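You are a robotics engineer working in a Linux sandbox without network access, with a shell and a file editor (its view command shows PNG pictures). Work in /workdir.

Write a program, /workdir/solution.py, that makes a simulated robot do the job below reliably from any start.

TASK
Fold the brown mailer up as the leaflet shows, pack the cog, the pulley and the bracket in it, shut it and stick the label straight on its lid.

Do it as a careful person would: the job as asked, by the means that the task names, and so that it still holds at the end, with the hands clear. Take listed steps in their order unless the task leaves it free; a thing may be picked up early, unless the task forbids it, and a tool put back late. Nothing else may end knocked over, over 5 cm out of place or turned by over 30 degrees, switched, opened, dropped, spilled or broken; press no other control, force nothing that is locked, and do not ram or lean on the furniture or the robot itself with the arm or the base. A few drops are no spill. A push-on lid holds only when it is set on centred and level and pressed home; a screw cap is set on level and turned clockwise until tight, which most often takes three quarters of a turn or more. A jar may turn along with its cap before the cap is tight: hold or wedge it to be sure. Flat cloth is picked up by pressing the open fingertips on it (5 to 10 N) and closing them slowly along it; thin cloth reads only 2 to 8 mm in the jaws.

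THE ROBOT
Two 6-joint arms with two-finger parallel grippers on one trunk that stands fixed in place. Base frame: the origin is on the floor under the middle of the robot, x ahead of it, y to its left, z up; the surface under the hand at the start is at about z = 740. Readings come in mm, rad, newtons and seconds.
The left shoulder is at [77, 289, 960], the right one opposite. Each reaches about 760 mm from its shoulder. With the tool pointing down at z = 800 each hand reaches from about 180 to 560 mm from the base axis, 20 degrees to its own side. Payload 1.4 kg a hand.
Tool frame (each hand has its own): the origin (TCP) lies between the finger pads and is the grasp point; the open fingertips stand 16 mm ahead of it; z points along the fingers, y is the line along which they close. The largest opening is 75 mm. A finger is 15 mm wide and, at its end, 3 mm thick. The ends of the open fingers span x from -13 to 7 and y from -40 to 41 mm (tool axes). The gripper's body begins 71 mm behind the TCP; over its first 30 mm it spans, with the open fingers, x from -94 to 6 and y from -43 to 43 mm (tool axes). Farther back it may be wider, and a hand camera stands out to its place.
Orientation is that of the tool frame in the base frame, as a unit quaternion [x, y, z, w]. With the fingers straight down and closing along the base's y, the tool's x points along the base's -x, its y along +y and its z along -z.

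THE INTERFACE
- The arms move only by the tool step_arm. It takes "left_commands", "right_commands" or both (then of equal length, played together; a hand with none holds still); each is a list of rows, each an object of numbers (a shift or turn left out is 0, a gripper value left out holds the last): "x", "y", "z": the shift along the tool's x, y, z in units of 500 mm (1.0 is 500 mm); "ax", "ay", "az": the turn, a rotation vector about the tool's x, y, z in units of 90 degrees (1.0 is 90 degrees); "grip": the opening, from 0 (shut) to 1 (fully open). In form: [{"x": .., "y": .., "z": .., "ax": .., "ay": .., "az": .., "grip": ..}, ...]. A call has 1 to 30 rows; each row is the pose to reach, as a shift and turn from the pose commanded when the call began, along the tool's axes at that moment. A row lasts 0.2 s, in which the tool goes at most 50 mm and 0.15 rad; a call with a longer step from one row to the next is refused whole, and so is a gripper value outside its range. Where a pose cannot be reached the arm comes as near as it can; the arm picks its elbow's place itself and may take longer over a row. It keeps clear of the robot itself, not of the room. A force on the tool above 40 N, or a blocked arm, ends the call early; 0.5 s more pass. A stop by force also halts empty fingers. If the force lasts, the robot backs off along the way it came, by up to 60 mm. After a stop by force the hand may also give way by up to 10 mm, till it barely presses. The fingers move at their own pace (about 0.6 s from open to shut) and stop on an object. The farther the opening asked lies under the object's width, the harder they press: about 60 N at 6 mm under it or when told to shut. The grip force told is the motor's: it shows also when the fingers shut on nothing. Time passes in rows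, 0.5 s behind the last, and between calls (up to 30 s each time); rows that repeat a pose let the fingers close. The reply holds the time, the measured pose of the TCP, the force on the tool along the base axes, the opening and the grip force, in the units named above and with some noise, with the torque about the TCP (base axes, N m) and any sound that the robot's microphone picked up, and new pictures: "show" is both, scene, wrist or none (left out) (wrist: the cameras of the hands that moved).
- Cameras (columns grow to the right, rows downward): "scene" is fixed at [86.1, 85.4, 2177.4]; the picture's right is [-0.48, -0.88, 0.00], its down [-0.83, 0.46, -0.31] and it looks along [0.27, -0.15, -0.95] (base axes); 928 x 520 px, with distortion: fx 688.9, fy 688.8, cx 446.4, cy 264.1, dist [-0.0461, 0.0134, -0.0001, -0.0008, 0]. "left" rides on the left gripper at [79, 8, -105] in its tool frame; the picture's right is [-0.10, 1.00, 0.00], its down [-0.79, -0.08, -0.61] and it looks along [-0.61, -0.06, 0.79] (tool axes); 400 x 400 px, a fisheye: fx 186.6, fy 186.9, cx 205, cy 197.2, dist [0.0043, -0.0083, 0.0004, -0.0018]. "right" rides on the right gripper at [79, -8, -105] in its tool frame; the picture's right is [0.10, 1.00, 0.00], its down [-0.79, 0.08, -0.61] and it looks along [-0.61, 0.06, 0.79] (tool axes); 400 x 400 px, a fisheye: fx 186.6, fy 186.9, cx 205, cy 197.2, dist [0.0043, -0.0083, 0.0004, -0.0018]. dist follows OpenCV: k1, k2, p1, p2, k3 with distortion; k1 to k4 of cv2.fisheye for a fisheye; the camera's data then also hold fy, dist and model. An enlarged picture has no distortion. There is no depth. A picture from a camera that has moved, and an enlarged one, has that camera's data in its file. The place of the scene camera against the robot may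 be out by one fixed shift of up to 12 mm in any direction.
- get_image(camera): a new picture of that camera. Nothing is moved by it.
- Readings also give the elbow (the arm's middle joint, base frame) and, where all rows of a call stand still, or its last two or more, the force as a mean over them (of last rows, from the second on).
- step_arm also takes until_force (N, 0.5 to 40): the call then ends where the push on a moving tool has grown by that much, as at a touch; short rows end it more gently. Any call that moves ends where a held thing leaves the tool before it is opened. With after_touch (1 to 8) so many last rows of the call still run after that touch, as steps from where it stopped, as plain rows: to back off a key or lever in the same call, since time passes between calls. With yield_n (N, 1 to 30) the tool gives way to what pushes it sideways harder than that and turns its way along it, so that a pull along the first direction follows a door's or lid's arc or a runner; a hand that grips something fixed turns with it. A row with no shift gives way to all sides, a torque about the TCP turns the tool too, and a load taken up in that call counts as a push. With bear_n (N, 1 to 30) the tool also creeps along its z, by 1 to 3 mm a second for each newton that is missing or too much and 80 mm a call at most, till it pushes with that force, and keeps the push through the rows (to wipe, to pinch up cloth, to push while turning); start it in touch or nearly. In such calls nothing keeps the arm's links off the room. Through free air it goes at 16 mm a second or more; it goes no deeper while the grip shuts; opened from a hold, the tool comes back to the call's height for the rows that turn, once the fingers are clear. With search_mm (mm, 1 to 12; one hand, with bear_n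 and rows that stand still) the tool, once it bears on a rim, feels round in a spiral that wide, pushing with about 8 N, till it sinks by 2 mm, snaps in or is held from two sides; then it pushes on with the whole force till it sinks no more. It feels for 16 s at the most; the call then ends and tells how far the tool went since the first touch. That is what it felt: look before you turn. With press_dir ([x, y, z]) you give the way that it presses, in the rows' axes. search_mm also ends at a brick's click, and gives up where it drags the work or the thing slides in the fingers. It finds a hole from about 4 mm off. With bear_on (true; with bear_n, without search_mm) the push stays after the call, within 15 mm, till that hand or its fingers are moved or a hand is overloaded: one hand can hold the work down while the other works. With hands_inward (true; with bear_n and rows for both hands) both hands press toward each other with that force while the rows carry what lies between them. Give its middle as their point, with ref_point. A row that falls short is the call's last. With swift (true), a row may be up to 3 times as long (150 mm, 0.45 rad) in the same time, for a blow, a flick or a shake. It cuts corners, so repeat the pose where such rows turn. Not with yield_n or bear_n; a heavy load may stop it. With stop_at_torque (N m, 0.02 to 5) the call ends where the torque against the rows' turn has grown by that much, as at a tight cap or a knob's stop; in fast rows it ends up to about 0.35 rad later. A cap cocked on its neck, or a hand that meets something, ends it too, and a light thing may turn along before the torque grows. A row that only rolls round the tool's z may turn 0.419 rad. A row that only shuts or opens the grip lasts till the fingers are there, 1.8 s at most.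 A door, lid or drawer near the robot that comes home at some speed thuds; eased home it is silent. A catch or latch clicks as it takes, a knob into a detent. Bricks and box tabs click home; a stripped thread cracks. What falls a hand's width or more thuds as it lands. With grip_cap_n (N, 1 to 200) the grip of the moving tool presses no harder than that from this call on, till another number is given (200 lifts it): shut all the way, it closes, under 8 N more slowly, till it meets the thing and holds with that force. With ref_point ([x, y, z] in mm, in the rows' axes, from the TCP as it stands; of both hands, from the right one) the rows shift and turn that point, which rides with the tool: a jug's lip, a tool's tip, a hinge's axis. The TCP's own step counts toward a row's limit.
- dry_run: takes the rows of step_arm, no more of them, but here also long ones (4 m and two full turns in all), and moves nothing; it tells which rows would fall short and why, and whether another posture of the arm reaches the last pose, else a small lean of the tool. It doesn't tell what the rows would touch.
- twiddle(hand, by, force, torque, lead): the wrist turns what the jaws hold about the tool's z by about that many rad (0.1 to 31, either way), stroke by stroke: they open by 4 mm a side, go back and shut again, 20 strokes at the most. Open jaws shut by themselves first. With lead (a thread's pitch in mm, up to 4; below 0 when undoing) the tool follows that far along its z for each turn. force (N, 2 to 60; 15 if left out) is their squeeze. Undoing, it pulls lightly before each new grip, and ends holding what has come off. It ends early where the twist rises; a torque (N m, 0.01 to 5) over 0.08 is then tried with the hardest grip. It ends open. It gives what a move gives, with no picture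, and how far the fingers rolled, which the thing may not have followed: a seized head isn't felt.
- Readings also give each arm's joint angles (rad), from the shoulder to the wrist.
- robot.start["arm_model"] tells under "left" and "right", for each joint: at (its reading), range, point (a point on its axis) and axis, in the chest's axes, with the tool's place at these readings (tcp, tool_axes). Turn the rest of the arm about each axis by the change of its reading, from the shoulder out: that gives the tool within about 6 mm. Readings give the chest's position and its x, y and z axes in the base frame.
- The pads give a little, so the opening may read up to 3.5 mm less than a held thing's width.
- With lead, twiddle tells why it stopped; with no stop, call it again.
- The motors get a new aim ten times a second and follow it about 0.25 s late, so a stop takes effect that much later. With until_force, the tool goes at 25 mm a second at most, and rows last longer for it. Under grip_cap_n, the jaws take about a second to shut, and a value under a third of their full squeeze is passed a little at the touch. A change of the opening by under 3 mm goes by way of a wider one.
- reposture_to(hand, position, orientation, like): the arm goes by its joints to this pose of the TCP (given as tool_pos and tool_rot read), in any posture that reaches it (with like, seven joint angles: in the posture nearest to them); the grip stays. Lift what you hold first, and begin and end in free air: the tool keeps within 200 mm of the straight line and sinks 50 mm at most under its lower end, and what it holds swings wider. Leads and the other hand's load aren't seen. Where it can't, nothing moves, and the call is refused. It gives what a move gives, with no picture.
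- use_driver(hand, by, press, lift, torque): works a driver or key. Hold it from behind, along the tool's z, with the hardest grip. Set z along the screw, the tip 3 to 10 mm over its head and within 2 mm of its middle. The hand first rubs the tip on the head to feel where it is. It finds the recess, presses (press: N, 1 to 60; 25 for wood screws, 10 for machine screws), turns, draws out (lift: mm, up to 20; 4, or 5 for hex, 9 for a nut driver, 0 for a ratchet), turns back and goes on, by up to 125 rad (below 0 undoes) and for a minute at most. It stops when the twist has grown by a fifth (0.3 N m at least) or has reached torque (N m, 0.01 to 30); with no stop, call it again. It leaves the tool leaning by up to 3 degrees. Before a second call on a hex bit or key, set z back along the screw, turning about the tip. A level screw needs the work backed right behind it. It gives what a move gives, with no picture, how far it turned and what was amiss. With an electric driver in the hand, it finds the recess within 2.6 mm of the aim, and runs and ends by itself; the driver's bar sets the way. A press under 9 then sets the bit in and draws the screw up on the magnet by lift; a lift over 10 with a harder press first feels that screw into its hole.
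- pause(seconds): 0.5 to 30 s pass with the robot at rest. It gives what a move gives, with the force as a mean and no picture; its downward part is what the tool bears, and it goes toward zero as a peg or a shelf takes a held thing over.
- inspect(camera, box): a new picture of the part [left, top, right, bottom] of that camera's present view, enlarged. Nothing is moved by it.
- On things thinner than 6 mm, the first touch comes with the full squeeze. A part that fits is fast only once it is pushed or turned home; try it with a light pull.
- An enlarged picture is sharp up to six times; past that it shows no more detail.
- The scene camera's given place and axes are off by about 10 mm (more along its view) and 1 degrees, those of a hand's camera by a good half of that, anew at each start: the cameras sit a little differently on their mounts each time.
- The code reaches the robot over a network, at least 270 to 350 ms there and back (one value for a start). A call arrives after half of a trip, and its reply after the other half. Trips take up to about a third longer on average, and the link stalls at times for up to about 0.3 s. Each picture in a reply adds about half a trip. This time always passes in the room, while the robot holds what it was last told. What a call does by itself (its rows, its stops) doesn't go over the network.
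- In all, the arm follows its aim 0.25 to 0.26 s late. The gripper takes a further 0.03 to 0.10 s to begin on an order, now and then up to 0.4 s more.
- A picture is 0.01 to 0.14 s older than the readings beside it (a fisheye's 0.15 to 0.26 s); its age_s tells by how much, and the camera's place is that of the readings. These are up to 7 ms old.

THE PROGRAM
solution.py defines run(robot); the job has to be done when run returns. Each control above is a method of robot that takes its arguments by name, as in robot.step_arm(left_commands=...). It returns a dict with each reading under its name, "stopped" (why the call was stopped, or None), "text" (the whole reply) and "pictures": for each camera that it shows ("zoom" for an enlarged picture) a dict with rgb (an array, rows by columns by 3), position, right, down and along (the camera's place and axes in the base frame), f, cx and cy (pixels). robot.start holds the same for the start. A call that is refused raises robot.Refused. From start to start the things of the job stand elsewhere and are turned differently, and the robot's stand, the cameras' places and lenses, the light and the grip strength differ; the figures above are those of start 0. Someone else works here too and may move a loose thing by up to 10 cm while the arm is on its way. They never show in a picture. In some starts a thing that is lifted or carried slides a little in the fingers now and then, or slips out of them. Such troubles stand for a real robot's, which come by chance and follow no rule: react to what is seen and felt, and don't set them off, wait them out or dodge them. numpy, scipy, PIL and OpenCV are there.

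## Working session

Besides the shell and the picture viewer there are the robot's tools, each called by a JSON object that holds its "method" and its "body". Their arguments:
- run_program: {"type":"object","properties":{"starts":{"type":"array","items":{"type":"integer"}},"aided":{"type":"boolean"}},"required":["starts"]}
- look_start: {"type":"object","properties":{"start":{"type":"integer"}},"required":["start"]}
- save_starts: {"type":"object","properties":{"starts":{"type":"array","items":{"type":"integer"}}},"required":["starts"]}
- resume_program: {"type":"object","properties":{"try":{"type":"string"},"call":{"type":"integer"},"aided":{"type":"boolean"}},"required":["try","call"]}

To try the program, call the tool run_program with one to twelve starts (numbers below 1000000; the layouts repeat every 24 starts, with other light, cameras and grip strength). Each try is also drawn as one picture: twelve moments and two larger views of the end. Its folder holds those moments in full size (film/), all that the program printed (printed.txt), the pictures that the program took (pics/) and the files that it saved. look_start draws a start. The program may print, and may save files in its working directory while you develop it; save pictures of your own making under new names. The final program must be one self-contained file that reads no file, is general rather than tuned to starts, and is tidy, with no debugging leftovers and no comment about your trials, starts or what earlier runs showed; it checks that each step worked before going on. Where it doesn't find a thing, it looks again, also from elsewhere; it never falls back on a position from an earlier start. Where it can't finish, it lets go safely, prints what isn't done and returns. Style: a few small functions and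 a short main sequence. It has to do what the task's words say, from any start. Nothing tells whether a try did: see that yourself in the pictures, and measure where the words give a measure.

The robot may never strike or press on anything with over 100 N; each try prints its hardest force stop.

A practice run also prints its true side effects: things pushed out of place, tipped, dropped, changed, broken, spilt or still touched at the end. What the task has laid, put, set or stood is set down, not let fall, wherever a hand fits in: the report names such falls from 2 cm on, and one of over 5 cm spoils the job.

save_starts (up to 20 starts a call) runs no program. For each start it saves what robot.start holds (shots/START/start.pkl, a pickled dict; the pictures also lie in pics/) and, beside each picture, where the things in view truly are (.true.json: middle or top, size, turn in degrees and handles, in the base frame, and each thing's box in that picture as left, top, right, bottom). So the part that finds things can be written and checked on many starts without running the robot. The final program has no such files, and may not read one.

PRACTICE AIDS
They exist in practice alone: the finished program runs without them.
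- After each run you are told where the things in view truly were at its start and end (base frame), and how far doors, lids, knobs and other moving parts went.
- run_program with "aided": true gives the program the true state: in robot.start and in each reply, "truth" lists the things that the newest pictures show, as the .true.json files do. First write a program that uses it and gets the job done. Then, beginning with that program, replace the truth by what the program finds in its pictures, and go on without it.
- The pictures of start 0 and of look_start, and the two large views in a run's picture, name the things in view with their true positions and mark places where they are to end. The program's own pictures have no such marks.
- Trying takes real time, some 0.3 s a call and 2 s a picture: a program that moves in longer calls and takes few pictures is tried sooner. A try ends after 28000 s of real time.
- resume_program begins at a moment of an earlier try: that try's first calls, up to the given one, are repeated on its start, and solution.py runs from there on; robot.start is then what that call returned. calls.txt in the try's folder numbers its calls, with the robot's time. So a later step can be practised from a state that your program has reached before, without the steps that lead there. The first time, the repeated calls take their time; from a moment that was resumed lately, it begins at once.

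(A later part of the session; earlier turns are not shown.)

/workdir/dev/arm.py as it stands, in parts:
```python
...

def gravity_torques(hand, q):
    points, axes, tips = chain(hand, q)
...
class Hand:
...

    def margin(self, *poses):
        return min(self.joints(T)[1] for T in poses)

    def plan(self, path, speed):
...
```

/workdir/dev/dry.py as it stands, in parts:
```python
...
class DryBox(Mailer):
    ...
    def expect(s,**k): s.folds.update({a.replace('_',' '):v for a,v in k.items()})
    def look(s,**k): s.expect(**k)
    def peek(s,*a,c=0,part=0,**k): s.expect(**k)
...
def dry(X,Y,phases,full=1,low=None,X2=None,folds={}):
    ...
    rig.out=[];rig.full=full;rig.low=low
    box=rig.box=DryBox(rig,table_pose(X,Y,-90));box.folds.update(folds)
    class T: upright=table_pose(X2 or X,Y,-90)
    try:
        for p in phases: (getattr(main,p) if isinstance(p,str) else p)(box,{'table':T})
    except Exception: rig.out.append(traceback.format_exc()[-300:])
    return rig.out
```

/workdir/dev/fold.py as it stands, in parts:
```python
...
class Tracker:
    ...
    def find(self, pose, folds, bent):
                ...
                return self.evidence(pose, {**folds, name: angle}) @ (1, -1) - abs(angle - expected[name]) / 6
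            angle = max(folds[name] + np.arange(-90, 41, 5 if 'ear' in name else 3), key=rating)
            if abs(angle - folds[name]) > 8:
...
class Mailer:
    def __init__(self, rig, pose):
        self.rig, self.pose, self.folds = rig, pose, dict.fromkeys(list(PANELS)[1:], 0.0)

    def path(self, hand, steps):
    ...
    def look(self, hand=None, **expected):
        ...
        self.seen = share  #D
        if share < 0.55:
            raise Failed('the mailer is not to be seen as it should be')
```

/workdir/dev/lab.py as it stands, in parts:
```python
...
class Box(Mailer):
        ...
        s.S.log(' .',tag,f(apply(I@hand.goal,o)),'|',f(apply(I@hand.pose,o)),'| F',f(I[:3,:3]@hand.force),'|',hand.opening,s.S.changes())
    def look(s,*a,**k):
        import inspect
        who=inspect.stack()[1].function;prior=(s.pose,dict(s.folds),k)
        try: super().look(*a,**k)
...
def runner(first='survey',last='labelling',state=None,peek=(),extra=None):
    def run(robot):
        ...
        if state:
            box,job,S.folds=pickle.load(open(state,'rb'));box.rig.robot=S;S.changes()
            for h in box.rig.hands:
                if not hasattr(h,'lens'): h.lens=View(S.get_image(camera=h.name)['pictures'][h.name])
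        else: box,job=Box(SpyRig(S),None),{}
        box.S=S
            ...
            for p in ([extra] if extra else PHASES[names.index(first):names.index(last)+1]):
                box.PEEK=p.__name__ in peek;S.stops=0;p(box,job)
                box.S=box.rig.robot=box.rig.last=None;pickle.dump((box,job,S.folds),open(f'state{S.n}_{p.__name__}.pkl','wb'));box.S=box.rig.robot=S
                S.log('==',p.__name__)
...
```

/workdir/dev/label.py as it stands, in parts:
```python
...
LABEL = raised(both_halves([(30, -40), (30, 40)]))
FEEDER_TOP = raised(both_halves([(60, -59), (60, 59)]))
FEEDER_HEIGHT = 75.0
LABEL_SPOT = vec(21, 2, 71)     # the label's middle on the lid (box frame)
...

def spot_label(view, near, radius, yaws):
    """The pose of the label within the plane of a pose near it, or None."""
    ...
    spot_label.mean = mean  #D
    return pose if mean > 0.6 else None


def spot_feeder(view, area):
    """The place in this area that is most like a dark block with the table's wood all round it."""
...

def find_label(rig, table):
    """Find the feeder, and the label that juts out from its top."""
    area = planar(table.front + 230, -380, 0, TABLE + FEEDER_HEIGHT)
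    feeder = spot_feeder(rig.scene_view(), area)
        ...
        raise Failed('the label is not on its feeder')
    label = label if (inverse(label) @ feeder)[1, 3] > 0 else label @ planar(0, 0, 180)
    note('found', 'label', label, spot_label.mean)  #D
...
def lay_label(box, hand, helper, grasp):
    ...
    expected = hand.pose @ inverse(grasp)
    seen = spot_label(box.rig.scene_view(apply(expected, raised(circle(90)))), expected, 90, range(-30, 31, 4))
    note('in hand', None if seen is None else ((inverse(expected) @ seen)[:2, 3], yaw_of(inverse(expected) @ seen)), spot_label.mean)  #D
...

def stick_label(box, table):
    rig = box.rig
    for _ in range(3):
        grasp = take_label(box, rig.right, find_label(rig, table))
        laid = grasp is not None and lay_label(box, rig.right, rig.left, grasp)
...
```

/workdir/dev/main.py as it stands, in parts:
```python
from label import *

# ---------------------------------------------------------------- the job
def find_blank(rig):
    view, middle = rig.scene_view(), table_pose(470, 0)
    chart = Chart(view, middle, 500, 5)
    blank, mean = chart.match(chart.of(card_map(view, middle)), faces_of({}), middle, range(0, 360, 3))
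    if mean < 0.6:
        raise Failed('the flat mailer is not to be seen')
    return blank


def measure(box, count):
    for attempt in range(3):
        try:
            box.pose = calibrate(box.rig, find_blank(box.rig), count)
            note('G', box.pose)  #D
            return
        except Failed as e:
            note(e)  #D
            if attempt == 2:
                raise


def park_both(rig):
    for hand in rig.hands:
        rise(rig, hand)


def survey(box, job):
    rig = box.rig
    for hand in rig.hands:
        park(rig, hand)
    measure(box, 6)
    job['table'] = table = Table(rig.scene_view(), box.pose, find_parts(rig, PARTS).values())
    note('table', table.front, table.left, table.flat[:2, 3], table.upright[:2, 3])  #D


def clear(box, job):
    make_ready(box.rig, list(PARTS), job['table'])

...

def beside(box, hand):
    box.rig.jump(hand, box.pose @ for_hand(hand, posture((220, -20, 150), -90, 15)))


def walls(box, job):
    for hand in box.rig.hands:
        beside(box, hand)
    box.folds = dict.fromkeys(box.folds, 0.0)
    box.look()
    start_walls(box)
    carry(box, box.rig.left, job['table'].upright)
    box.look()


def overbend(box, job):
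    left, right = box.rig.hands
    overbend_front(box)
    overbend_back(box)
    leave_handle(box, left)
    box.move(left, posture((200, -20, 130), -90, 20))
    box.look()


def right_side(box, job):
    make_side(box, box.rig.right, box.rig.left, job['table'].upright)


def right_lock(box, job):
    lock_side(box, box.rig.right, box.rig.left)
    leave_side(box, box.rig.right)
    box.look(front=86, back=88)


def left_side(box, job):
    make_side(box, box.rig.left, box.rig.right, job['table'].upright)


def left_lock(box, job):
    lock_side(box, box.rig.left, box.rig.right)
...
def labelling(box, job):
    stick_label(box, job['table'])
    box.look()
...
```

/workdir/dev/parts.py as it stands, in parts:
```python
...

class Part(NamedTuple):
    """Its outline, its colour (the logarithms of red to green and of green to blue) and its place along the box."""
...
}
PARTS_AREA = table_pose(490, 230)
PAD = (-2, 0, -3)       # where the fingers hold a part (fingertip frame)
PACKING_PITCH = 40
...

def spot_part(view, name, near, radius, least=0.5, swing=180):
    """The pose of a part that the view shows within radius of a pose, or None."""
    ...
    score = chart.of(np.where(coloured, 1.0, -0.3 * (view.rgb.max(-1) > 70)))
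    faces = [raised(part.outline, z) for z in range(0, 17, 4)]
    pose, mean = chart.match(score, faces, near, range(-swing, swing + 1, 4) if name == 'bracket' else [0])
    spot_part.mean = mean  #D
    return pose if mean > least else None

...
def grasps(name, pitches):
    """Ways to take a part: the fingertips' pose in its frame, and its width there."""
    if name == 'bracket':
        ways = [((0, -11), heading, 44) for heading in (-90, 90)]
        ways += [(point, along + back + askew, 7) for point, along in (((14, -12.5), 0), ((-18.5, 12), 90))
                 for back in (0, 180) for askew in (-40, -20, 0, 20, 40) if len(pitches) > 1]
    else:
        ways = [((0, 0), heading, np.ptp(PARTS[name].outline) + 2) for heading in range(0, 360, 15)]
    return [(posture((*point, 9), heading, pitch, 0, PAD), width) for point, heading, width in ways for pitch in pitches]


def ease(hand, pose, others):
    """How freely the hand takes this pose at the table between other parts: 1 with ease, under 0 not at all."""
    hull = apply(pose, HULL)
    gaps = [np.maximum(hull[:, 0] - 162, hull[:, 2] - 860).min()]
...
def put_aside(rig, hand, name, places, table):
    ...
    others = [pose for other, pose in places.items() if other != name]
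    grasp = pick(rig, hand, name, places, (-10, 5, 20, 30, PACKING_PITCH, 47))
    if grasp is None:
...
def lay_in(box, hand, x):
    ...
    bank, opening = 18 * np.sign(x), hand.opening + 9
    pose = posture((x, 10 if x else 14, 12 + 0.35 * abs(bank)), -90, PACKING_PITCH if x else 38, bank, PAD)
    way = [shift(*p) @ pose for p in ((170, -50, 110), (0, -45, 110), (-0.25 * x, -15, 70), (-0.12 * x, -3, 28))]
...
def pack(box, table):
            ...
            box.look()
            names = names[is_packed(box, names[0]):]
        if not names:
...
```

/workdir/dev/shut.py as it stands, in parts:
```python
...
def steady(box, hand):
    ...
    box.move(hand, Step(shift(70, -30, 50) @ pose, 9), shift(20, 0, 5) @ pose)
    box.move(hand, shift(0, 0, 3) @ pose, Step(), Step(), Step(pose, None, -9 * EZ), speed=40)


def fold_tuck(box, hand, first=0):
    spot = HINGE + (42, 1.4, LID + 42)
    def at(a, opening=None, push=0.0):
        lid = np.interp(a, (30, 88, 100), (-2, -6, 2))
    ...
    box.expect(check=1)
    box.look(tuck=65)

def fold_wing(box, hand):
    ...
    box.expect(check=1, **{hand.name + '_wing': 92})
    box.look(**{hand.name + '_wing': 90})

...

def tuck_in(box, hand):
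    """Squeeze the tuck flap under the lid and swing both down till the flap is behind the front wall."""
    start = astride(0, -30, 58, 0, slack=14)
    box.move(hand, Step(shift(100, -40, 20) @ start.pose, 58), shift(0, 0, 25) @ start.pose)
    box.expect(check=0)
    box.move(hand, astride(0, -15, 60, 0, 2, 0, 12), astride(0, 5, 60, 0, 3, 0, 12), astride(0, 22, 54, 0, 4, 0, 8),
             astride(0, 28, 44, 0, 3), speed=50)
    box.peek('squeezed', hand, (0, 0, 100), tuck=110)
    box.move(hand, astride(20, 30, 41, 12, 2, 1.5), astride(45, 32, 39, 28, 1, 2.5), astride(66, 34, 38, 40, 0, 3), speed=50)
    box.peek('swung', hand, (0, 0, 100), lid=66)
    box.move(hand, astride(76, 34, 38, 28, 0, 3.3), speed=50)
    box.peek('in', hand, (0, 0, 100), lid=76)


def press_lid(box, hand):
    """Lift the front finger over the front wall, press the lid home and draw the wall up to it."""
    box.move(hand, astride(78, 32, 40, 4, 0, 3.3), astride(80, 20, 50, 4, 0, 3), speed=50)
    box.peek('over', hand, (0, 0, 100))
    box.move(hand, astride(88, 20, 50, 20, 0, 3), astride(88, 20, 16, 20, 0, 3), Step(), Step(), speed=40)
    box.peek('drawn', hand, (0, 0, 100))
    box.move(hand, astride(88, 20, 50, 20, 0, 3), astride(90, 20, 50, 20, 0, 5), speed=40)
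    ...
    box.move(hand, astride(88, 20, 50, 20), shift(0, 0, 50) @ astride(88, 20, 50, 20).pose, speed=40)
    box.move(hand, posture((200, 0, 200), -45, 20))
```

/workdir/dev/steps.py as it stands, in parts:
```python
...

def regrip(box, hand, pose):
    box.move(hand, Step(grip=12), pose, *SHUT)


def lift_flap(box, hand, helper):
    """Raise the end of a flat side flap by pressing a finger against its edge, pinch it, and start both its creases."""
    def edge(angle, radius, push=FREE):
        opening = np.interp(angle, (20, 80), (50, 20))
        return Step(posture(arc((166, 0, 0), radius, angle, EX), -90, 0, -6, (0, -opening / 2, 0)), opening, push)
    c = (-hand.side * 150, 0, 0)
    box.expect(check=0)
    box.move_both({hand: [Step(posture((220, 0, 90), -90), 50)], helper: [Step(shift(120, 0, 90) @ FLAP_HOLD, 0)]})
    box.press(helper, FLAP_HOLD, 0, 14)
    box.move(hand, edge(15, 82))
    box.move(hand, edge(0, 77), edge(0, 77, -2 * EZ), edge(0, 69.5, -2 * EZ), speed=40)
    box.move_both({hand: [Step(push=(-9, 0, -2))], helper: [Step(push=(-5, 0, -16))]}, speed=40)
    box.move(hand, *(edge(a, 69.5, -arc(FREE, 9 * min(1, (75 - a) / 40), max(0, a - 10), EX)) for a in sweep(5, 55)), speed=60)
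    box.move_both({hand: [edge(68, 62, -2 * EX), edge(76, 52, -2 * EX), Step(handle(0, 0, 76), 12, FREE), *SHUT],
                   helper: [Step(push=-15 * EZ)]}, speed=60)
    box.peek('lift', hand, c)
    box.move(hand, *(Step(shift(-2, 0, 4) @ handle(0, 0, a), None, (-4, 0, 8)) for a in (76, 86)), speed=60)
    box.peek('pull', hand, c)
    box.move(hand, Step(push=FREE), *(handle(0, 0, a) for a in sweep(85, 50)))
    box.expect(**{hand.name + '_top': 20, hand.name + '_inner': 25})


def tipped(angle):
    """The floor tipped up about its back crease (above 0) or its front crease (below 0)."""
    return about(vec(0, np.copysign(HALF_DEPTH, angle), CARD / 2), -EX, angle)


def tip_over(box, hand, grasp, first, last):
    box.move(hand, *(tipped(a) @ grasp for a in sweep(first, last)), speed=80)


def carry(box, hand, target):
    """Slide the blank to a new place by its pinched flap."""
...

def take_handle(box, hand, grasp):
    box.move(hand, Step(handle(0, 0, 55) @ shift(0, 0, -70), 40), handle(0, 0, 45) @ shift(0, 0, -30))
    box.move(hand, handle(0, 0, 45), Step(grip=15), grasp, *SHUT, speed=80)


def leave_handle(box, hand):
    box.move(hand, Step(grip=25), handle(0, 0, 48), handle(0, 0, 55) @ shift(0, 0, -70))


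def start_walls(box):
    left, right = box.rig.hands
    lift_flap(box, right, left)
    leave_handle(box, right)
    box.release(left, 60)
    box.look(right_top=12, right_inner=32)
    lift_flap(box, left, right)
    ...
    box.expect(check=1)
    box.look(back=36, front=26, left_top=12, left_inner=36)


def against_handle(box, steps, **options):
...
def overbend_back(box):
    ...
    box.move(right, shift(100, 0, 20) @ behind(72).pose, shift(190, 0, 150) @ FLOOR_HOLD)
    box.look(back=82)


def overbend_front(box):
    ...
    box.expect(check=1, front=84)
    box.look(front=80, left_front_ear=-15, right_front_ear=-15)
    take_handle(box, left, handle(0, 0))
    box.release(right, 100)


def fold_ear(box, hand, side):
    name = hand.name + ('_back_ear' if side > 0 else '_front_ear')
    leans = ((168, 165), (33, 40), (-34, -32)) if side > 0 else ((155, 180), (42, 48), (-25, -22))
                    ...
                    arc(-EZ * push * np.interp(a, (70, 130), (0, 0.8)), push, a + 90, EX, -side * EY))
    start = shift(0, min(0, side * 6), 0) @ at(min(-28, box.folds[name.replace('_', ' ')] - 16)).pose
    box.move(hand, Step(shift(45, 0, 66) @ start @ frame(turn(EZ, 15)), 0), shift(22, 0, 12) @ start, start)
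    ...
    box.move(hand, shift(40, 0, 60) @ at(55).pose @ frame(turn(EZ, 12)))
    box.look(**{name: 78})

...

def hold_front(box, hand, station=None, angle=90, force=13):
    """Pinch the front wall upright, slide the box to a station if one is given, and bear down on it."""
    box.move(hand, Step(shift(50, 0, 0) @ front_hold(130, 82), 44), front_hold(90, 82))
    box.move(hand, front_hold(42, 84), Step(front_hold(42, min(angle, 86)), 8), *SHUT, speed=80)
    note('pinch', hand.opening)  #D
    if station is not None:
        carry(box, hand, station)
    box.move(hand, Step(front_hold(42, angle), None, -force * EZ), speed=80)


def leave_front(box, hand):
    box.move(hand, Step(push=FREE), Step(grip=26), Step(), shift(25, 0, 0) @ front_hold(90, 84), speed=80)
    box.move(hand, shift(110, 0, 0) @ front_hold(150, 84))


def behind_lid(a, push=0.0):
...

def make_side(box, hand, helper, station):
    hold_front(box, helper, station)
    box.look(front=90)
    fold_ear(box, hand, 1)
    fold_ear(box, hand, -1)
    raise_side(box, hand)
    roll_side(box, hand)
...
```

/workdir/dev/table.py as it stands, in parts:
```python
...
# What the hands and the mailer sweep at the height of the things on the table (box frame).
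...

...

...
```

View /workdir/v/a.png

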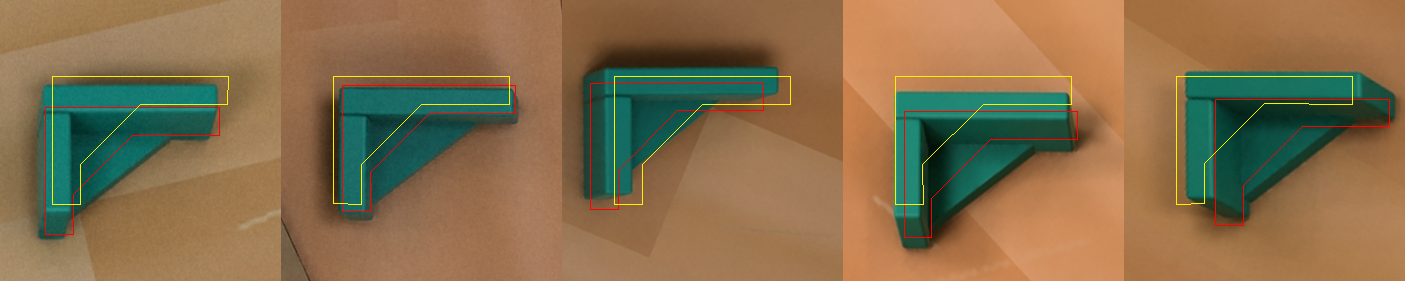

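```bash
cd /workdir; python - <<'E'
from sub import *
between('parts','class Part','PARTS_AREA','''def prism(outline, height):
    return [raised(outline, z) for z in range(0, height + 1, 2)]


class Part(NamedTuple):
    """Its shape in slices, its colour (the logarithms of red to green and of green to blue) and its place along the box."""
    slices: list
    colour: tuple
    place: float


PARTS = {
    'cog': Part(prism(circle(20.5), 16), (0.7, -1.1), -51),
    'bracket': Part(prism(vec((-22, -16), (22, -16), (22, -10), (-16, -10), (-16, 16), (-22, 16)), 16)
                    + prism(vec((-16, -10), (10, -10), (-16, 11)), 4), (-1.2, 0.17), 51),
    'pulley': Part(prism(circle(18.5), 16), (0.4, 2.2), 0),
}
''')
sub('parts',"PAD = (-2, 0, -3)       #","PAD = (0.5, 0, -6)      #")
sub('parts',"least=0.5, swing","least=0.4, swing")
sub('parts','''    faces = [raised(part.outline, z) for z in range(0, 17, 4)]
    pose, mean = chart.match(score, faces,''','''    pose, mean = chart.match(score, part.slices,''')
between('parts',"    if name == 'bracket':\n        ways = [((0, -11)","\n\ndef ease",'''    if name == 'bracket':
        ways = [((0, -13, 10), heading, 44) for heading in (-90, 90)]
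        ways += [(point, along + back + askew, 6) for point, along in (((11, -13, 17), 0), ((-19, 9, 17), 90))
                 for back in (0, 180) for askew in (-40, -20, 0, 20, 40) if len(pitches) > 1]
    else:
        ways = [((0, 0, 10), heading, np.ptp(PARTS[name].slices[0]) + 2) for heading in range(0, 360, 15)]
    return [(posture(point, heading, pitch, 0, PAD), width) for point, heading, width in ways for pitch in pitches
            if pitch < 43 + point[2] / 2]
''')
sub('parts',"PACKING_PITCH, 47))","PACKING_PITCH, 47, 51))")
sub('parts',"(x, 10 if x else 14, 12 +","(x, 7 if x else 11, 13 +")
sub('parts',"names = names[is_packed(box, names[0]):]","names = names[1:] if is_packed(box, names[0]) else names")
sub('calib','''        for pose in VIEWPOINTS[:count]:
''','''        for pose in VIEWPOINTS:
            if len(sights[hand]) == count:
                break
''')
between('table','WORKING_ROOM =','LOW_ROOM','''FLAT_ROOM = both_halves([(265, -200), (312, -40), (312, 45), (245, 150), (150, 200), (77, 282)])
UPRIGHT_ROOM = both_halves([(265, -200), (310, -125), (318, 45), (330, 75), (326, 125), (245, 150), (150, 200)])
FEEDER = both_halves([(30, -40), (60, -16), (60, 102)])     # with the label that juts out from it, in the label's frame
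''')
sub('table',"def __init__(self, view, blank, places):","def __init__(self, view, blank, places, label):")
between('table',"        self.room = ","        way = ",'''        busy = cv2.morphologyEx(busy, cv2.MORPH_CLOSE, np.ones((9, 9))) + chart.cover([raised(FEEDER, TABLE - label[2, 3])], label)
        self.room = chart.cell * distances(busy)
        self.flat = self.station(375, 100, rim(FLAT_ROOM, 10)[0])
        self.upright = self.station(405, 75, rim(UPRIGHT_ROOM, 10)[0])
''')
sub('table',"max(0, 10 - self.at","max(0, 14 - self.at")
sub('table',"for y in range(0, 111, 5)","for y in range(0, 126, 5)")
sub('table',"range(best_x - 25, 445, 5)","range(best_x - 15, 445, 5)")
sub('main',"find_parts(rig, PARTS).values())","find_parts(rig, PARTS).values(), find_label(rig))")
sub('label',"def find_label(rig, table):","def find_label(rig):")
sub('label',"planar(table.front + 230, -380,","planar(500, -380,")
sub('label',"find_label(rig, table))","find_label(rig))")
sub('label',"def stick_label(box, table)","def stick_label(box)")
sub('main',"stick_label(box, job['table'])","stick_label(box)")
sub('label',"FEEDER_TOP = raised(both_halves([(60, -59), (60, 59)]))\n","")
sub('dry',"def look(s,**k)","def look(s,*a,**k)")
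E
cat > t47.py <<'E'
import sys; sys.path.insert(0,'/workdir/dev')
from dry import *
from multiprocessing import Pool
NOTES[0]=lambda *a:None
def f(a):
    low=[];o=dry(*a[:2],a[2].split(),1,low)
    if a[2]=='walls':
        P=np.vstack([p[(p[:,2]<82)&(p[:,0]>200)] for k,p in low]);o.append(str([(y,int(P[(P[:,1]>=y)&(P[:,1]<y+25),0].max(initial=0))) for y in range(-200,200,25)]))
    return o
A=[(405,60,'walls'),(405,120,'overbend right_side right_lock left_side left_lock flaps shutting'),(390,120,'overbend right_side right_lock left_side left_lock flaps shutting')]
for a,o in zip(A,Pool(2).map(f,A)): print(a[:2],'; '.join(o))
E
python t47.py
```

```text
(405, 60) regrip:16 margin 0.03; tip_over:47 margin 0.03; [(-200, 0), (-175, 0), (-150, 0), (-125, 0), (-100, 0), (-75, 0), (-50, 0), (-25, 293), (0, 293), (25, 293), (50, 293), (75, 293), (100, 235), (125, 235), (150, 0), (175, 0)]
(405, 120) overbend_front:143 arms 2 f-2 body; overbend_front:143 arms 0 f-3 body; overbend_front:145 arms 2 f-2 body; hold_back:232 margin 0.03; leave_back:239 margin 0.03; fold_ear:160 margin 0.03; fold_ear:164 margin 0.03; fold_ear:166 margin 0.03
(390, 120) overbend_front:143 arms 2 f-2 body; overbend_front:143 arms 0 f-3 body; overbend_front:145 arms 2 f-2 body; hold_back:232 margin 0.03; leave_back:239 margin 0.03; fold_ear:160 margin 0.03; fold_ear:164 margin 0.03; fold_ear:166 margin 0.03; fold_ear:168 margin 0.03; fold_tuck:34 margin 0.03
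```

```bash
cd /workdir; for k in "start_walls" "overbend_front" "raise_side"; do echo -n "$k: "; grep -h " $k " runs/089*/log.txt | sed -E "s/#[0-9]+ $k //; s/(^| )(X|Y|Z|yaw|[LR][FB]E)=[-0-9]*//g" | tr '\n' ';'; echo; done
cp -r dev dev_c9a; python - <<'E'
from sub import *
sub('table',"[(265, -200), (312, -40), (312, 45), (245, 150), (150, 200), (77, 282)]","[(250, -200), (296, -25), (296, 100), (240, 150), (150, 200), (77, 282)]")
sub('arm','''def gravity_torques''','''def require(condition, trouble):
    if not condition:
        raise Failed(trouble)


def attempts(trouble, count=3):
    """Counts the attempts at a step. A loop that uses them all up has failed."""
    yield from range(count)
    raise Failed(trouble)


def gravity_torques''')
sub('arm','''    def margin(self, *poses):
        return min(self.joints(T)[1] for T in poses)
''','''    def holds_card(self):
        return 1 < self.opening < 9
''')
sub('fold','''    def __init__(self, rig, pose):
        self.rig, self.pose, self.folds = rig, pose, dict.fromkeys(list(PANELS)[1:], 0.0)
''','''    """The mailer as it was last seen: its pose and the angles of its creases. Moves the hands in its frame."""

    def __init__(self, rig):
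        self.rig, self.table, self.pose, self.folds = rig, None, None, dict.fromkeys(list(PANELS)[1:], 0.0)
''')
between('fold',"        if share < 0.55:",None,'''        require(share > 0.55, 'the mailer is not to be seen as it should be')

    def has_stayed(self):
        """Look again, and tell whether the mailer is still where it was thought to be."""
        before = self.pose
        self.look()
        return np.linalg.norm(self.pose[:3, 3] - before[:3, 3]) < 12 and abs(yaw_of(inverse(before) @ self.pose)) < 7

    def is_bent(self, hand, name, angle, least):
        """Whether a crease that was bent to this angle shows at least so much, from above or else to the hand's camera."""
        for camera in (None, hand):
            self.look(camera, **{name: angle})
            if self.folds[name] > least:
                return True
        return False
''')
sub('lab',"Box(SpyRig(S),None),{}","Box(SpyRig(S)),{}")
sub('lab',"box.rig.robot=S;S.changes()\n","box.rig.robot=S;S.changes();box.table=job.get('table') or box.table\n")
sub('lab',"who=inspect.stack()[1].function;","who=[f.function for f in inspect.stack(0)[1:] if f.function not in('is_bent','has_stayed')][0]+('*' if a and a[0] else '');")
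sub('dry',"DryBox(rig,table_pose(X,Y,-90));","DryBox(rig);box.pose=table_pose(X,Y,-90);")
sub('dry',"    try:\n        for p in phases: (getattr(main,p) if isinstance(p,str) else p)(box,{'table':T})","    box.table=T;Hand.holds_card=lambda s:True\n    try:\n        for p in phases: (getattr(main,p) if isinstance(p,str) else p)(box)")
sub('lab',"p(box,job)\n","p(box)\n")

between('steps','def regrip','def tipped','''def regrip(box, hand, pose):
    box.move(hand, Step(grip=12), pose, *SHUT)
    require(hand.holds_card(), 'the side flap slipped from the fingers')


def scoop_flap(box, hand, helper):
    """Raise the end of a flat side flap by pressing a finger against its edge, and shut the fingers round it."""
    def edge(angle, radius, push=FREE):
        opening = np.interp(angle, (20, 80), (50, 20))
        return Step(posture(arc((166, 0, 0), radius, angle, EX), -90, 0, -6, (0, -opening / 2, 0)), opening, push)
    box.move(hand, edge(15, 82))
    box.move(hand, edge(0, 77), edge(0, 77, -2 * EZ), edge(0, 69.5, -2 * EZ), speed=40)
    box.move_both({hand: [Step(push=(-9, 0, -2))], helper: [Step(push=(-5, 0, -16))]}, speed=40)
    box.move(hand, *(edge(a, 69.5, -arc(FREE, 9 * min(1, (75 - a) / 40), max(0, a - 10), EX)) for a in sweep(5, 55)), speed=60)
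    box.move_both({hand: [edge(68, 62, -2 * EX), edge(76, 52, -2 * EX), Step(handle(0, 0, 76), 12, FREE), *SHUT],
                   helper: [Step(push=-15 * EZ)]}, speed=60)


def lift_flap(box, hand, helper):
    """While the helper holds a side flap down, take its end and start both its creases, so that it stays up as a handle."""
    box.expect(check=0)
    for _ in attempts(f'the {hand.name} flap does not come up'):
        box.move_both({hand: [Step(posture((220, 0, 90), -90), 50)], helper: [Step(shift(120, 0, 90) @ FLAP_HOLD, 0)]})
        box.press(helper, FLAP_HOLD, 0, 14)
        if box.has_stayed():
            scoop_flap(box, hand, helper)
            if hand.holds_card():
                break
        box.release(helper)
        box.look()
    box.move(hand, *(Step(shift(-2, 0, 4) @ handle(0, 0, a), None, (-4, 0, 8)) for a in (76, 86)), speed=60)
    box.move(hand, Step(push=FREE), *(handle(0, 0, a) for a in sweep(85, 50)))
    box.expect(**{hand.name + '_top': 20, hand.name + '_inner': 25})


''')
between('steps','def take_handle','def start_walls','''def take_handle(box, hand, grasp):
    for _ in attempts(f'the {hand.name} flap cannot be pinched'):
        box.move(hand, Step(handle(0, 0, 55) @ shift(0, 0, -70), 40), handle(0, 0, 45) @ shift(0, 0, -30))
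        box.move(hand, handle(0, 0, 45), Step(grip=15), grasp, *SHUT, speed=80)
        if hand.holds_card():
            return
        leave_handle(box, hand)
        box.look(**{hand.name + '_inner': 32})


def leave_handle(box, hand):
    box.move(hand, Step(grip=25), handle(0, 0, 48), handle(0, 0, 55) @ shift(0, 0, -70))


''')
sub('steps','''    box.look(back=36, front=26, left_top=12, left_inner=36)
''','''    box.look(back=36, front=26, left_top=12, left_inner=36)
    require(left.holds_card(), 'the side flap slipped from the fingers')
''')
sub('steps','''    box.look(back=82)
''','''    return box.is_bent(right, 'back', 82, 62)
''')
sub('steps','''    box.look(front=80, left_front_ear=-15, right_front_ear=-15)
    take_handle(box, left, handle(0, 0))
    box.release(right, 100)
''','''    box.folds.update({'left front ear': -15, 'right front ear': -15})
    bent = box.is_bent(left, 'front', 81, 58)
    take_handle(box, left, handle(0, 0))
    box.release(right, 100)
    return bent
''')
sub('steps',"""hand.name + ('_back_ear' if side > 0 else '_front_ear')""","""hand.name + (' back ear' if side > 0 else ' front ear')""")
sub('steps',"""at(min(-28, box.folds[name.replace('_', ' ')] - 16)).pose""","at(-28).pose")
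sub('steps',"    box.look(**{name: 78})","    return box.is_bent(hand, name, 79 if side > 0 else 91, 50)")
sub('steps','''    fold_ear(box, hand, 1)
    fold_ear(box, hand, -1)
''','''    for side in (1, -1):
        repeat(f'a {hand.name} ear does not fold in', fold_ear, box, hand, side)
''')
sub('arm','''def gravity_torques''','''def repeat(trouble, step, *arguments):
    """Take a step till it tells that it has worked."""
    for _ in attempts(trouble):
        if step(*arguments):
            return


def gravity_torques''')
between('steps','def hold_front','def leave_front','''def hold_front(box, hand, station=None, angle=90, force=13):
    """Pinch the front wall upright, slide the box to a station if one is given, and bear down on it."""
    for _ in attempts('the front wall cannot be pinched'):
        box.move(hand, Step(shift(50, 0, 0) @ front_hold(130, 82), 44), front_hold(90, 82))
        box.move(hand, front_hold(42, 84), Step(front_hold(42, min(angle, 86)), 8), *SHUT, speed=80)
        if hand.holds_card():
            break
        leave_front(box, hand)
        box.look()
    if station is not None:
        carry(box, hand, station)
    box.move(hand, Step(front_hold(42, angle), None, -force * EZ), speed=80)


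''')
sub('steps',"def make_side(box, hand, helper, station):\n    hold_front(box, helper, station)","def make_side(box, hand, helper):\n    hold_front(box, helper, box.table.upright)")
sub('steps',"    box.look(front=90)\n","    box.folds['front'] = 90.0\n    box.look()\n")
sub('shut',"    box.look(tuck=65)","    return box.is_bent(hand, 'tuck', 62, 40)")
sub('shut',"def fold_tuck(box, hand, first=0):\n    spot = ","def fold_tuck(box, hand):\n    first, spot = max(0, box.folds['tuck'] - 10), ")
sub('shut',"    box.look(**{hand.name + '_wing': 90})","    return box.is_bent(hand, hand.name + ' wing', 90, 72)")
between('shut','def tuck_in','def press_lid','''def tuck_in(box, hand):
    """Squeeze the tuck flap under the lid and swing both down. Tells whether the flap went in behind the front wall."""
    a = max(0, box.folds['lid'] - 5)
    start = astride(a, -42, 54, min(a, 40), slack=20)
    box.move(hand, Step(shift(100, -40, 10) @ start.pose, 54), shift(0, 0, 15) @ start.pose)
    box.expect(check=0)
    box.move(hand, start, *(astride(a, depth, opening, min(a, 40), push, 0, slack) for depth, opening, push, slack
                            in ((-15, 54, 2.5, 18), (5, 54, 3.5, 14), (22, 50, 4, 8), (28, 44, 3, 0))), speed=50)
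    box.peek('squeezed', hand, (0, 0, 100), tuck=110)
    swing = [way for way in ((20, 30, 41, 12, 2, 1.5), (45, 32, 39, 28, 1, 2.5), (66, 34, 38, 40, 0, 3), (76, 34, 38, 28, 0, 3.3)) if way[0] > a]
    box.move(hand, *(astride(*way) for way in swing), speed=50)
    box.peek('in', hand, (0, 0, 100), lid=76)
    note('tucked', (hand.pose - hand.goal)[:3, 3], hand.opening, box.S.changes() if hasattr(box, 'S') else '')  #D
    if hand.pose[2, 3] < hand.goal[2, 3] + 14:
        return True
    box.move(hand, astride(45, 30, 50, 28), astride(-15, 25, 50, 0), astride(0, 20, OPEN, 0, slack=6), astride(0, -60, OPEN, 0, slack=6), speed=80)
    return False


''')
sub('shut',"    box.move(hand, posture((200, 0, 200), -45, 20))\n",'''

def beside(box, hand):
    box.rig.jump(hand, box.pose @ for_hand(hand, posture((220, -20, 150), -90, 15)))


def fold_flaps(box):
    left, right = box.rig.hands
    for hand in box.rig.hands:
        beside(box, hand)
    box.look()
    for hand, helper in ((right, left), (left, right)):
        hold_front(box, helper, box.table.upright, 85, 7)
        box.look()
        if hand is right:
            repeat('the tuck flap does not fold', fold_tuck, box, hand)
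        repeat(f'the {hand.name} wing does not fold', fold_wing, box, hand)
        leave_front(box, helper)
    box.look()


def shut_lid(box):
    left, right = box.rig.hands
    box.folds['lid'] = 0.0
    for _ in attempts('the lid does not stay shut'):
        repeat('the box does not stay put', steady, box, right)
        tucked = box.folds['lid'] > 68 or tuck_in(box, left)
        if tucked:
            press_lid(box, left)
        box.move(left, posture((200, 0, 220), -45, 20))
        box.release(right, 30)
        box.move(right, Step(posture((170, -60, 90), -30, 20), OPEN), Step(), Step())
        box.look(right, lid=90 if tucked else 10, tuck=90 if tucked else 60)
        if box.folds['back'] + box.folds['lid'] > 174:
            break
    for hand in box.rig.hands:
        rise(box.rig, hand)
''')
sub('shut',"Step(pose, None, -9 * EZ), speed=40)\n","Step(pose, None, -9 * EZ), speed=40)\n    stayed = box.has_stayed()\n    if not stayed:\n        box.release(hand)\n    return stayed\n")
open('dev/main.py','w').write('''from label import *

# ---------------------------------------------------------------- the job
def find_blank(rig):
    view, middle = rig.scene_view(), table_pose(470, 0)
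    chart = Chart(view, middle, 500, 5)
    blank, mean = chart.match(chart.of(card_map(view, middle)), faces_of({}), middle, range(0, 360, 3))
    require(mean > 0.6, 'the flat mailer is not to be seen')
    return blank


def measure(box, count):
    for _ in attempts('the flat mailer cannot be measured'):
        try:
            box.pose = calibrate(box.rig, find_blank(box.rig), count)
            note('G', box.pose)  #D
            return
        except Failed as trouble:
            note(trouble)  #D
            print(f'Looking again: {trouble}.')


def survey(box):
    rig = box.rig
    for hand in rig.hands:
        park(rig, hand)
    measure(box, 6)
    box.table = table = Table(rig.scene_view(), box.pose, find_parts(rig, PARTS).values(), find_label(rig))
    note('table', table.front, table.left, table.flat[:2, 3], table.upright[:2, 3])  #D


def clear(box):
    make_ready(box.rig, list(PARTS), box.table)


def bring(box):
    bring_blank(box, box.table.flat)
    for hand in box.rig.hands:
        rise(box.rig, hand)


def recalibrate(box):
    measure(box, len(VIEWPOINTS))
    make_ready(box.rig, list(PARTS), box.table)


def walls(box):
    for hand in box.rig.hands:
        beside(box, hand)
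    box.folds = dict.fromkeys(box.folds, 0.0)
    box.look()
    start_walls(box)
    carry(box, box.rig.left, box.table.upright)
    box.look()


def overbend(box):
    repeat('the front wall does not stay up', overbend_front, box)
    repeat('the back wall does not stay up', overbend_back, box)
    leave_handle(box, box.rig.left)
    box.move(box.rig.left, posture((200, -20, 130), -90, 20))
    box.look()


def right_side(box):
    make_side(box, box.rig.right, box.rig.left)


def right_lock(box):
    lock_side(box, box.rig.right, box.rig.left)
    leave_side(box, box.rig.right)
    box.look(front=86, back=88)


def left_side(box):
    make_side(box, box.rig.left, box.rig.right)


def left_lock(box):
    lock_side(box, box.rig.left, box.rig.right)
    leave_side(box, box.rig.left)
    for hand in box.rig.hands:
        rise(box.rig, hand)
    box.look(front=88, back=88)


def packing(box):
    pack(box, box.table)


def labelling(box):
    box.look()
    stick_label(box)
    box.look()


PHASES = [survey, clear, bring, recalibrate, walls, overbend, right_side, right_lock, left_side, left_lock, packing, fold_flaps, shut_lid, labelling]
''')
E
sed -i "s/^A=.*/A=[(405,60,'walls overbend right_side right_lock'),(405,100,'overbend right_side right_lock left_side left_lock fold_flaps shut_lid')]/" t47.py; python t47.py
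cat > t48.py <<'E'
import sys; sys.path.insert(0,'/workdir/dev')
from lab import *
NOTES[0]=lambda *a:None
for s,L in ((24,(429,-450,-106)),(25,(519,-320,-55)),(26,(474,-330,-98)),(28,(571,-465,-121)),(29,(478,-354,-72)),(33,(557,-295,-97)),(34,(551,-453,-78)),(36,(650,-249,-82)),(37,(438,-410,-90)),(44,(344,-419,-116)),(45,(545,-365,-92)),(46,(538,-260,-90))):
    run=f'089_start{s}';box,job=load(run,'survey');V=[picture(run,n) for n in range(47,52)]
    for v in V: v.pose=box.rig.scene_error@v.pose
    lab=box.G@table_pose(*L)@shift(0,0,75);f=spot_feeder(V[0],planar(500,-380,0,815))
    P={}
    for n,v in zip(PARTS,V[2:]): P[n]=spot_part(v,n,spot_part(V[1],n,PARTS_AREA,380,.08),60);m=spot_part.mean if n=='bracket' else globals().get('m')
    T=Table(V[0],box.pose,P.values(),lab);e,g,w=best_grasp(box.rig.left,'bracket',P['bracket'],[],(-10,5,20,30,40,47,51))
    print(s,fmt((inverse(lab)@f)[:2,3]),fmt(T.flat[:2,3]),fmt(T.upright[:2,3]),'br',fmt(xyyaw(inverse(box.G)@P['bracket'])),fmt(m),fmt(e),w)
E
python t48.py
```

```text
start_walls: RI=31 RT=12  ;LI=38 LT=8 back=40 front=26 tilt=7  !LI-93 ;RI=33 RT=10  ;LI=35 LT=12 back=41 front=26 tilt=7  ;RI=33 RT=12  0.74;LI=43 LT=6 back=43 front=26 tilt=5  ;RI=32 RT=12  !RI-94 ;LI=36 LT=12 back=41 front=26 tilt=4 ERR (4.1 1.6 -0.4) !LI-21 !LT-33 !RI-94 ;RI=34 RT=9  ;LI=37 LT=11 back=41 front=26 tilt=7 ERR (-2.6 1 -0.4) ;RI=32 RT=10  !RI+36 ;LI=38 LT=9 back=41 front=26 tilt=6 ERR (-2.8 2.5 0.5) !LT-24 !RI+39 ;RI=32 RT=13  ;LI=37 LT=10 back=42 front=25 tilt=6 ERR (-1.4 1.7 0.5) ;RI=31 RT=13  !RI+33 ;LI=38 LT=9 back=41 front=26 tilt=7 ERR (-4.1 0.6 -0.2) !RI+34 ;RI=31 RT=13  0.74; LI=43 LT=7 back=42 front=24 tilt=5  !LI-87 ;
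overbend_front: LI=32 LO=2 LT=10 back=33 tilt=0  !LI-85 ; LO=0 front=80  ;LI=30 LO=2 back=33 tilt=0  !front-78 ; LO=0 front=82  ;LI=35 LO=2 back=34 tilt=0  !front-77 ; LO=0 front=81  ;LI=31 back=33 tilt=0  !LI-17 !LT-35 0.71; front=81  !RI-94 ;LI=32 LO=2 back=34 tilt=0 ERR (1.8 0.1 -0.5) ; LO=0 front=82  ;LI=33 LO=2 LT=10 back=33 tilt=0  !LT-23 ; LO=0 front=83  !RI+35 ;LI=32 LO=1 back=33 tilt=0  ; LO=0 front=81  ;LI=32 LO=2 back=33 tilt=0  ; LO=0 front=82  !LFE-30 !RI+32 ;LI=34 LO=2 LT=5 back=34 tilt=0  !LI-76 !LT+13 ; LO=0 front=82  !LFE-31 ;
raise_side:  RI=27 RO=79 RT=10  ;LI=28 LO=81 back=86  !LI-82 ;LO=2 RI=32 RO=37 RT=12 back=66  !RFE-18 ; RI=28 RO=78 RT=10  !front-17 ;LI=31 LO=81 back=85 front=91  ;LT=13 RI=28 RO=79 RT=10  !LFE-15 !RI-90 !LT-28 !RFE-72 0.71;LI=28 LO=76 LT=11  !LT-29 0.59; RI=29 RO=78  ;LI=28 LO=79 ERR (1.6 -0.7 -0.1) ; RI=28 RO=79  !RI+40 !LT-19 ;LI=29 LO=79 LT=9 front=91  !LI+14 !LT-13 ; RI=28 RO=76  !LFE-15 ;LI=28 LT=10 RI=98 RT=81  ; RI=27 RO=80 RT=11  !LFE-41 !RI+35 ;LI=29 LO=79 back=85  ;RI=27 RO=77 RT=12  !LFE-35 !LT+12 ;LI=30 LO=83  !LI-75 !LT+13 ;
(405, 60) regrip:16 margin 0.03; tip_over:56 margin 0.03; overbend_front:158 arms 2 f-2 body; overbend_front:158 arms 0 f-3 body; overbend_front:160 arms 2 f-2 body; hold_back:253 margin 0.03
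(405, 100) overbend_front:158 arms 2 f-2 body; overbend_front:158 arms 0 f-3 body; overbend_front:160 arms 2 f-3 body; hold_back:253 margin 0.03; leave_back:260 margin 0.03; fold_ear:177 margin 0.03; fold_ear:181 margin 0.03; fold_tuck:38 margin 0.03
24 (-13 35) (375 25) (405 25) br (404 324 150) 0.82 0.98 6
25 (-69 -428) (375 35) (405 105) br (268 160 -167) 0.84 0.97 44
26 (-8.3 36) (375 45) (405 75) br (394 264 -65) 0.84 0.98 44
28 (0.2 32) (400 25) (405 25) br (358 362 54) 0.67 0.97 6
29 (-8.8 39) (375 30) (405 80) br (266 407 -69) 0.82 0.91 6
33 (-7.5 44) (440 70) (415 100) br (720 266 45) 0.84 0.76 6
34 (-6.3 39) (435 25) (410 25) br (717 117 105) 0.84 0.48 6
36 (-0.5 38) (390 25) (405 25) br (368 317 96) 0.82 1 44
37 (-4.2 44) (375 25) (405 25) br (241 380 137) 0.8 0.97 44
44 (-2.2 40) (375 25) (405 25) br (282 406 4.4) 0.81 0.97 6
45 (-2.2 44) (395 25) (405 35) br (419 368 -116) 0.85 0.98 44
46 (-7.6 44) (405 60) (405 110) br (614 412 69) 0.86 0.98 44
```

```bash
cd /workdir; python - <<'E'
import sys; sys.path.insert(0,'/workdir/dev')
from lab import *
cv2.imwrite('v/a.png',cv2.resize(picture('089_start25',47).rgb[...,::-1],None,fx=.8,fy=.8))
E
```

```text
[ WARN:0@0.410] global loadsave.cpp:1063 imwrite_ Unsupported depth image for selected encoder is fallbacked to CV_8U.
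```

View /workdir/v/a.png

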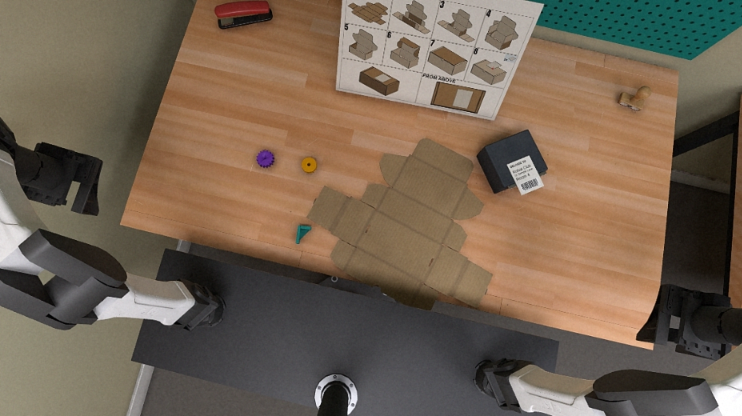

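```bash
cd /workdir; python - <<'E'
from sub import *
between('label','def spot_feeder','    label = label if','''def feeder_places(view):
    """The two places that are most like a dark block with the table's wood all round it."""
    chart, warmth, light = Chart(view, FEEDER_AREA, 380, 4), view.chroma().sum(-1), view.rgb[..., 0]
    dark, wood = chart.of((light < 100) & (warmth < 0.3)), chart.of((light > 70) & (warmth > 0.3))
    inner, outer = (cv2.blur(image, (size, size), borderType=cv2.BORDER_CONSTANT) for image, size in ((0.5 * dark - wood, 27), (wood, 61)))
    score = inner + 1.5 * outer
    for _ in range(2):
        best = chart.points.reshape(-1, 3)[score.argmax()]
        score[np.linalg.norm(chart.points - best, axis=-1) < 130] = 0
        yield frame(p=best)


def find_label(rig):
    """Find the label that juts out from the top of its feeder, from above or else with the right hand's camera."""
    for feeder in feeder_places(rig.scene_view()):
        near = apply(feeder, raised(circle(145)))
        label = spot_label(rig.scene_view(near), feeder, 145, range(0, 180, 4))
        if label is None and feeder[0, 3] > 300:
            rig.jump(rig.right, posture((min(480, feeder[0, 3] - 50), max(-480, feeder[1, 3]), TABLE + 190), 180, 10))
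            rig.wait()
            label = spot_label(rig.hand_view(rig.right, near), feeder, 145, range(0, 180, 4))
            park(rig, rig.right)
        if label is not None:
            break
    require(label is not None, 'the label is not on its feeder')
''')
sub('label',"FEEDER_HEIGHT = 75.0","FEEDER_AREA = planar(500, -380, 0, TABLE + 75)")
sub('label',"def spot_label(view, near, radius, yaws):","def spot_label(view, near, radius, yaws, least=0.8):")
sub('label',"if mean > 0.6 else","if mean > least else")
sub('label',"expected, 90, range(-30, 31, 4))","expected, 90, range(-30, 31, 4), 0.55)")
sub('fold',"angle = max(folds[name] + np.arange(-90, 41, 5 if 'ear' in name else 3), key=rating)","angles = folds[name] + np.arange(-90, 41, 5 if 'ear' in name else 3)\n            angle = max(angles[angles > (-40 if 'ear' in name else -5)], key=rating, default=0.0)")
E
python t48.py | cut -d' ' -f1-3 | tr '\n' ';'
```

```text
Traceback (most recent call last):
  File "/workdir/t48.py", line 7, in <module>
    lab=box.G@table_pose(*L)@shift(0,0,75);f=spot_feeder(V[0],planar(500,-380,0,815))
                                             ^^^^^^^^^^^
NameError: name 'spot_feeder' is not defined
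```

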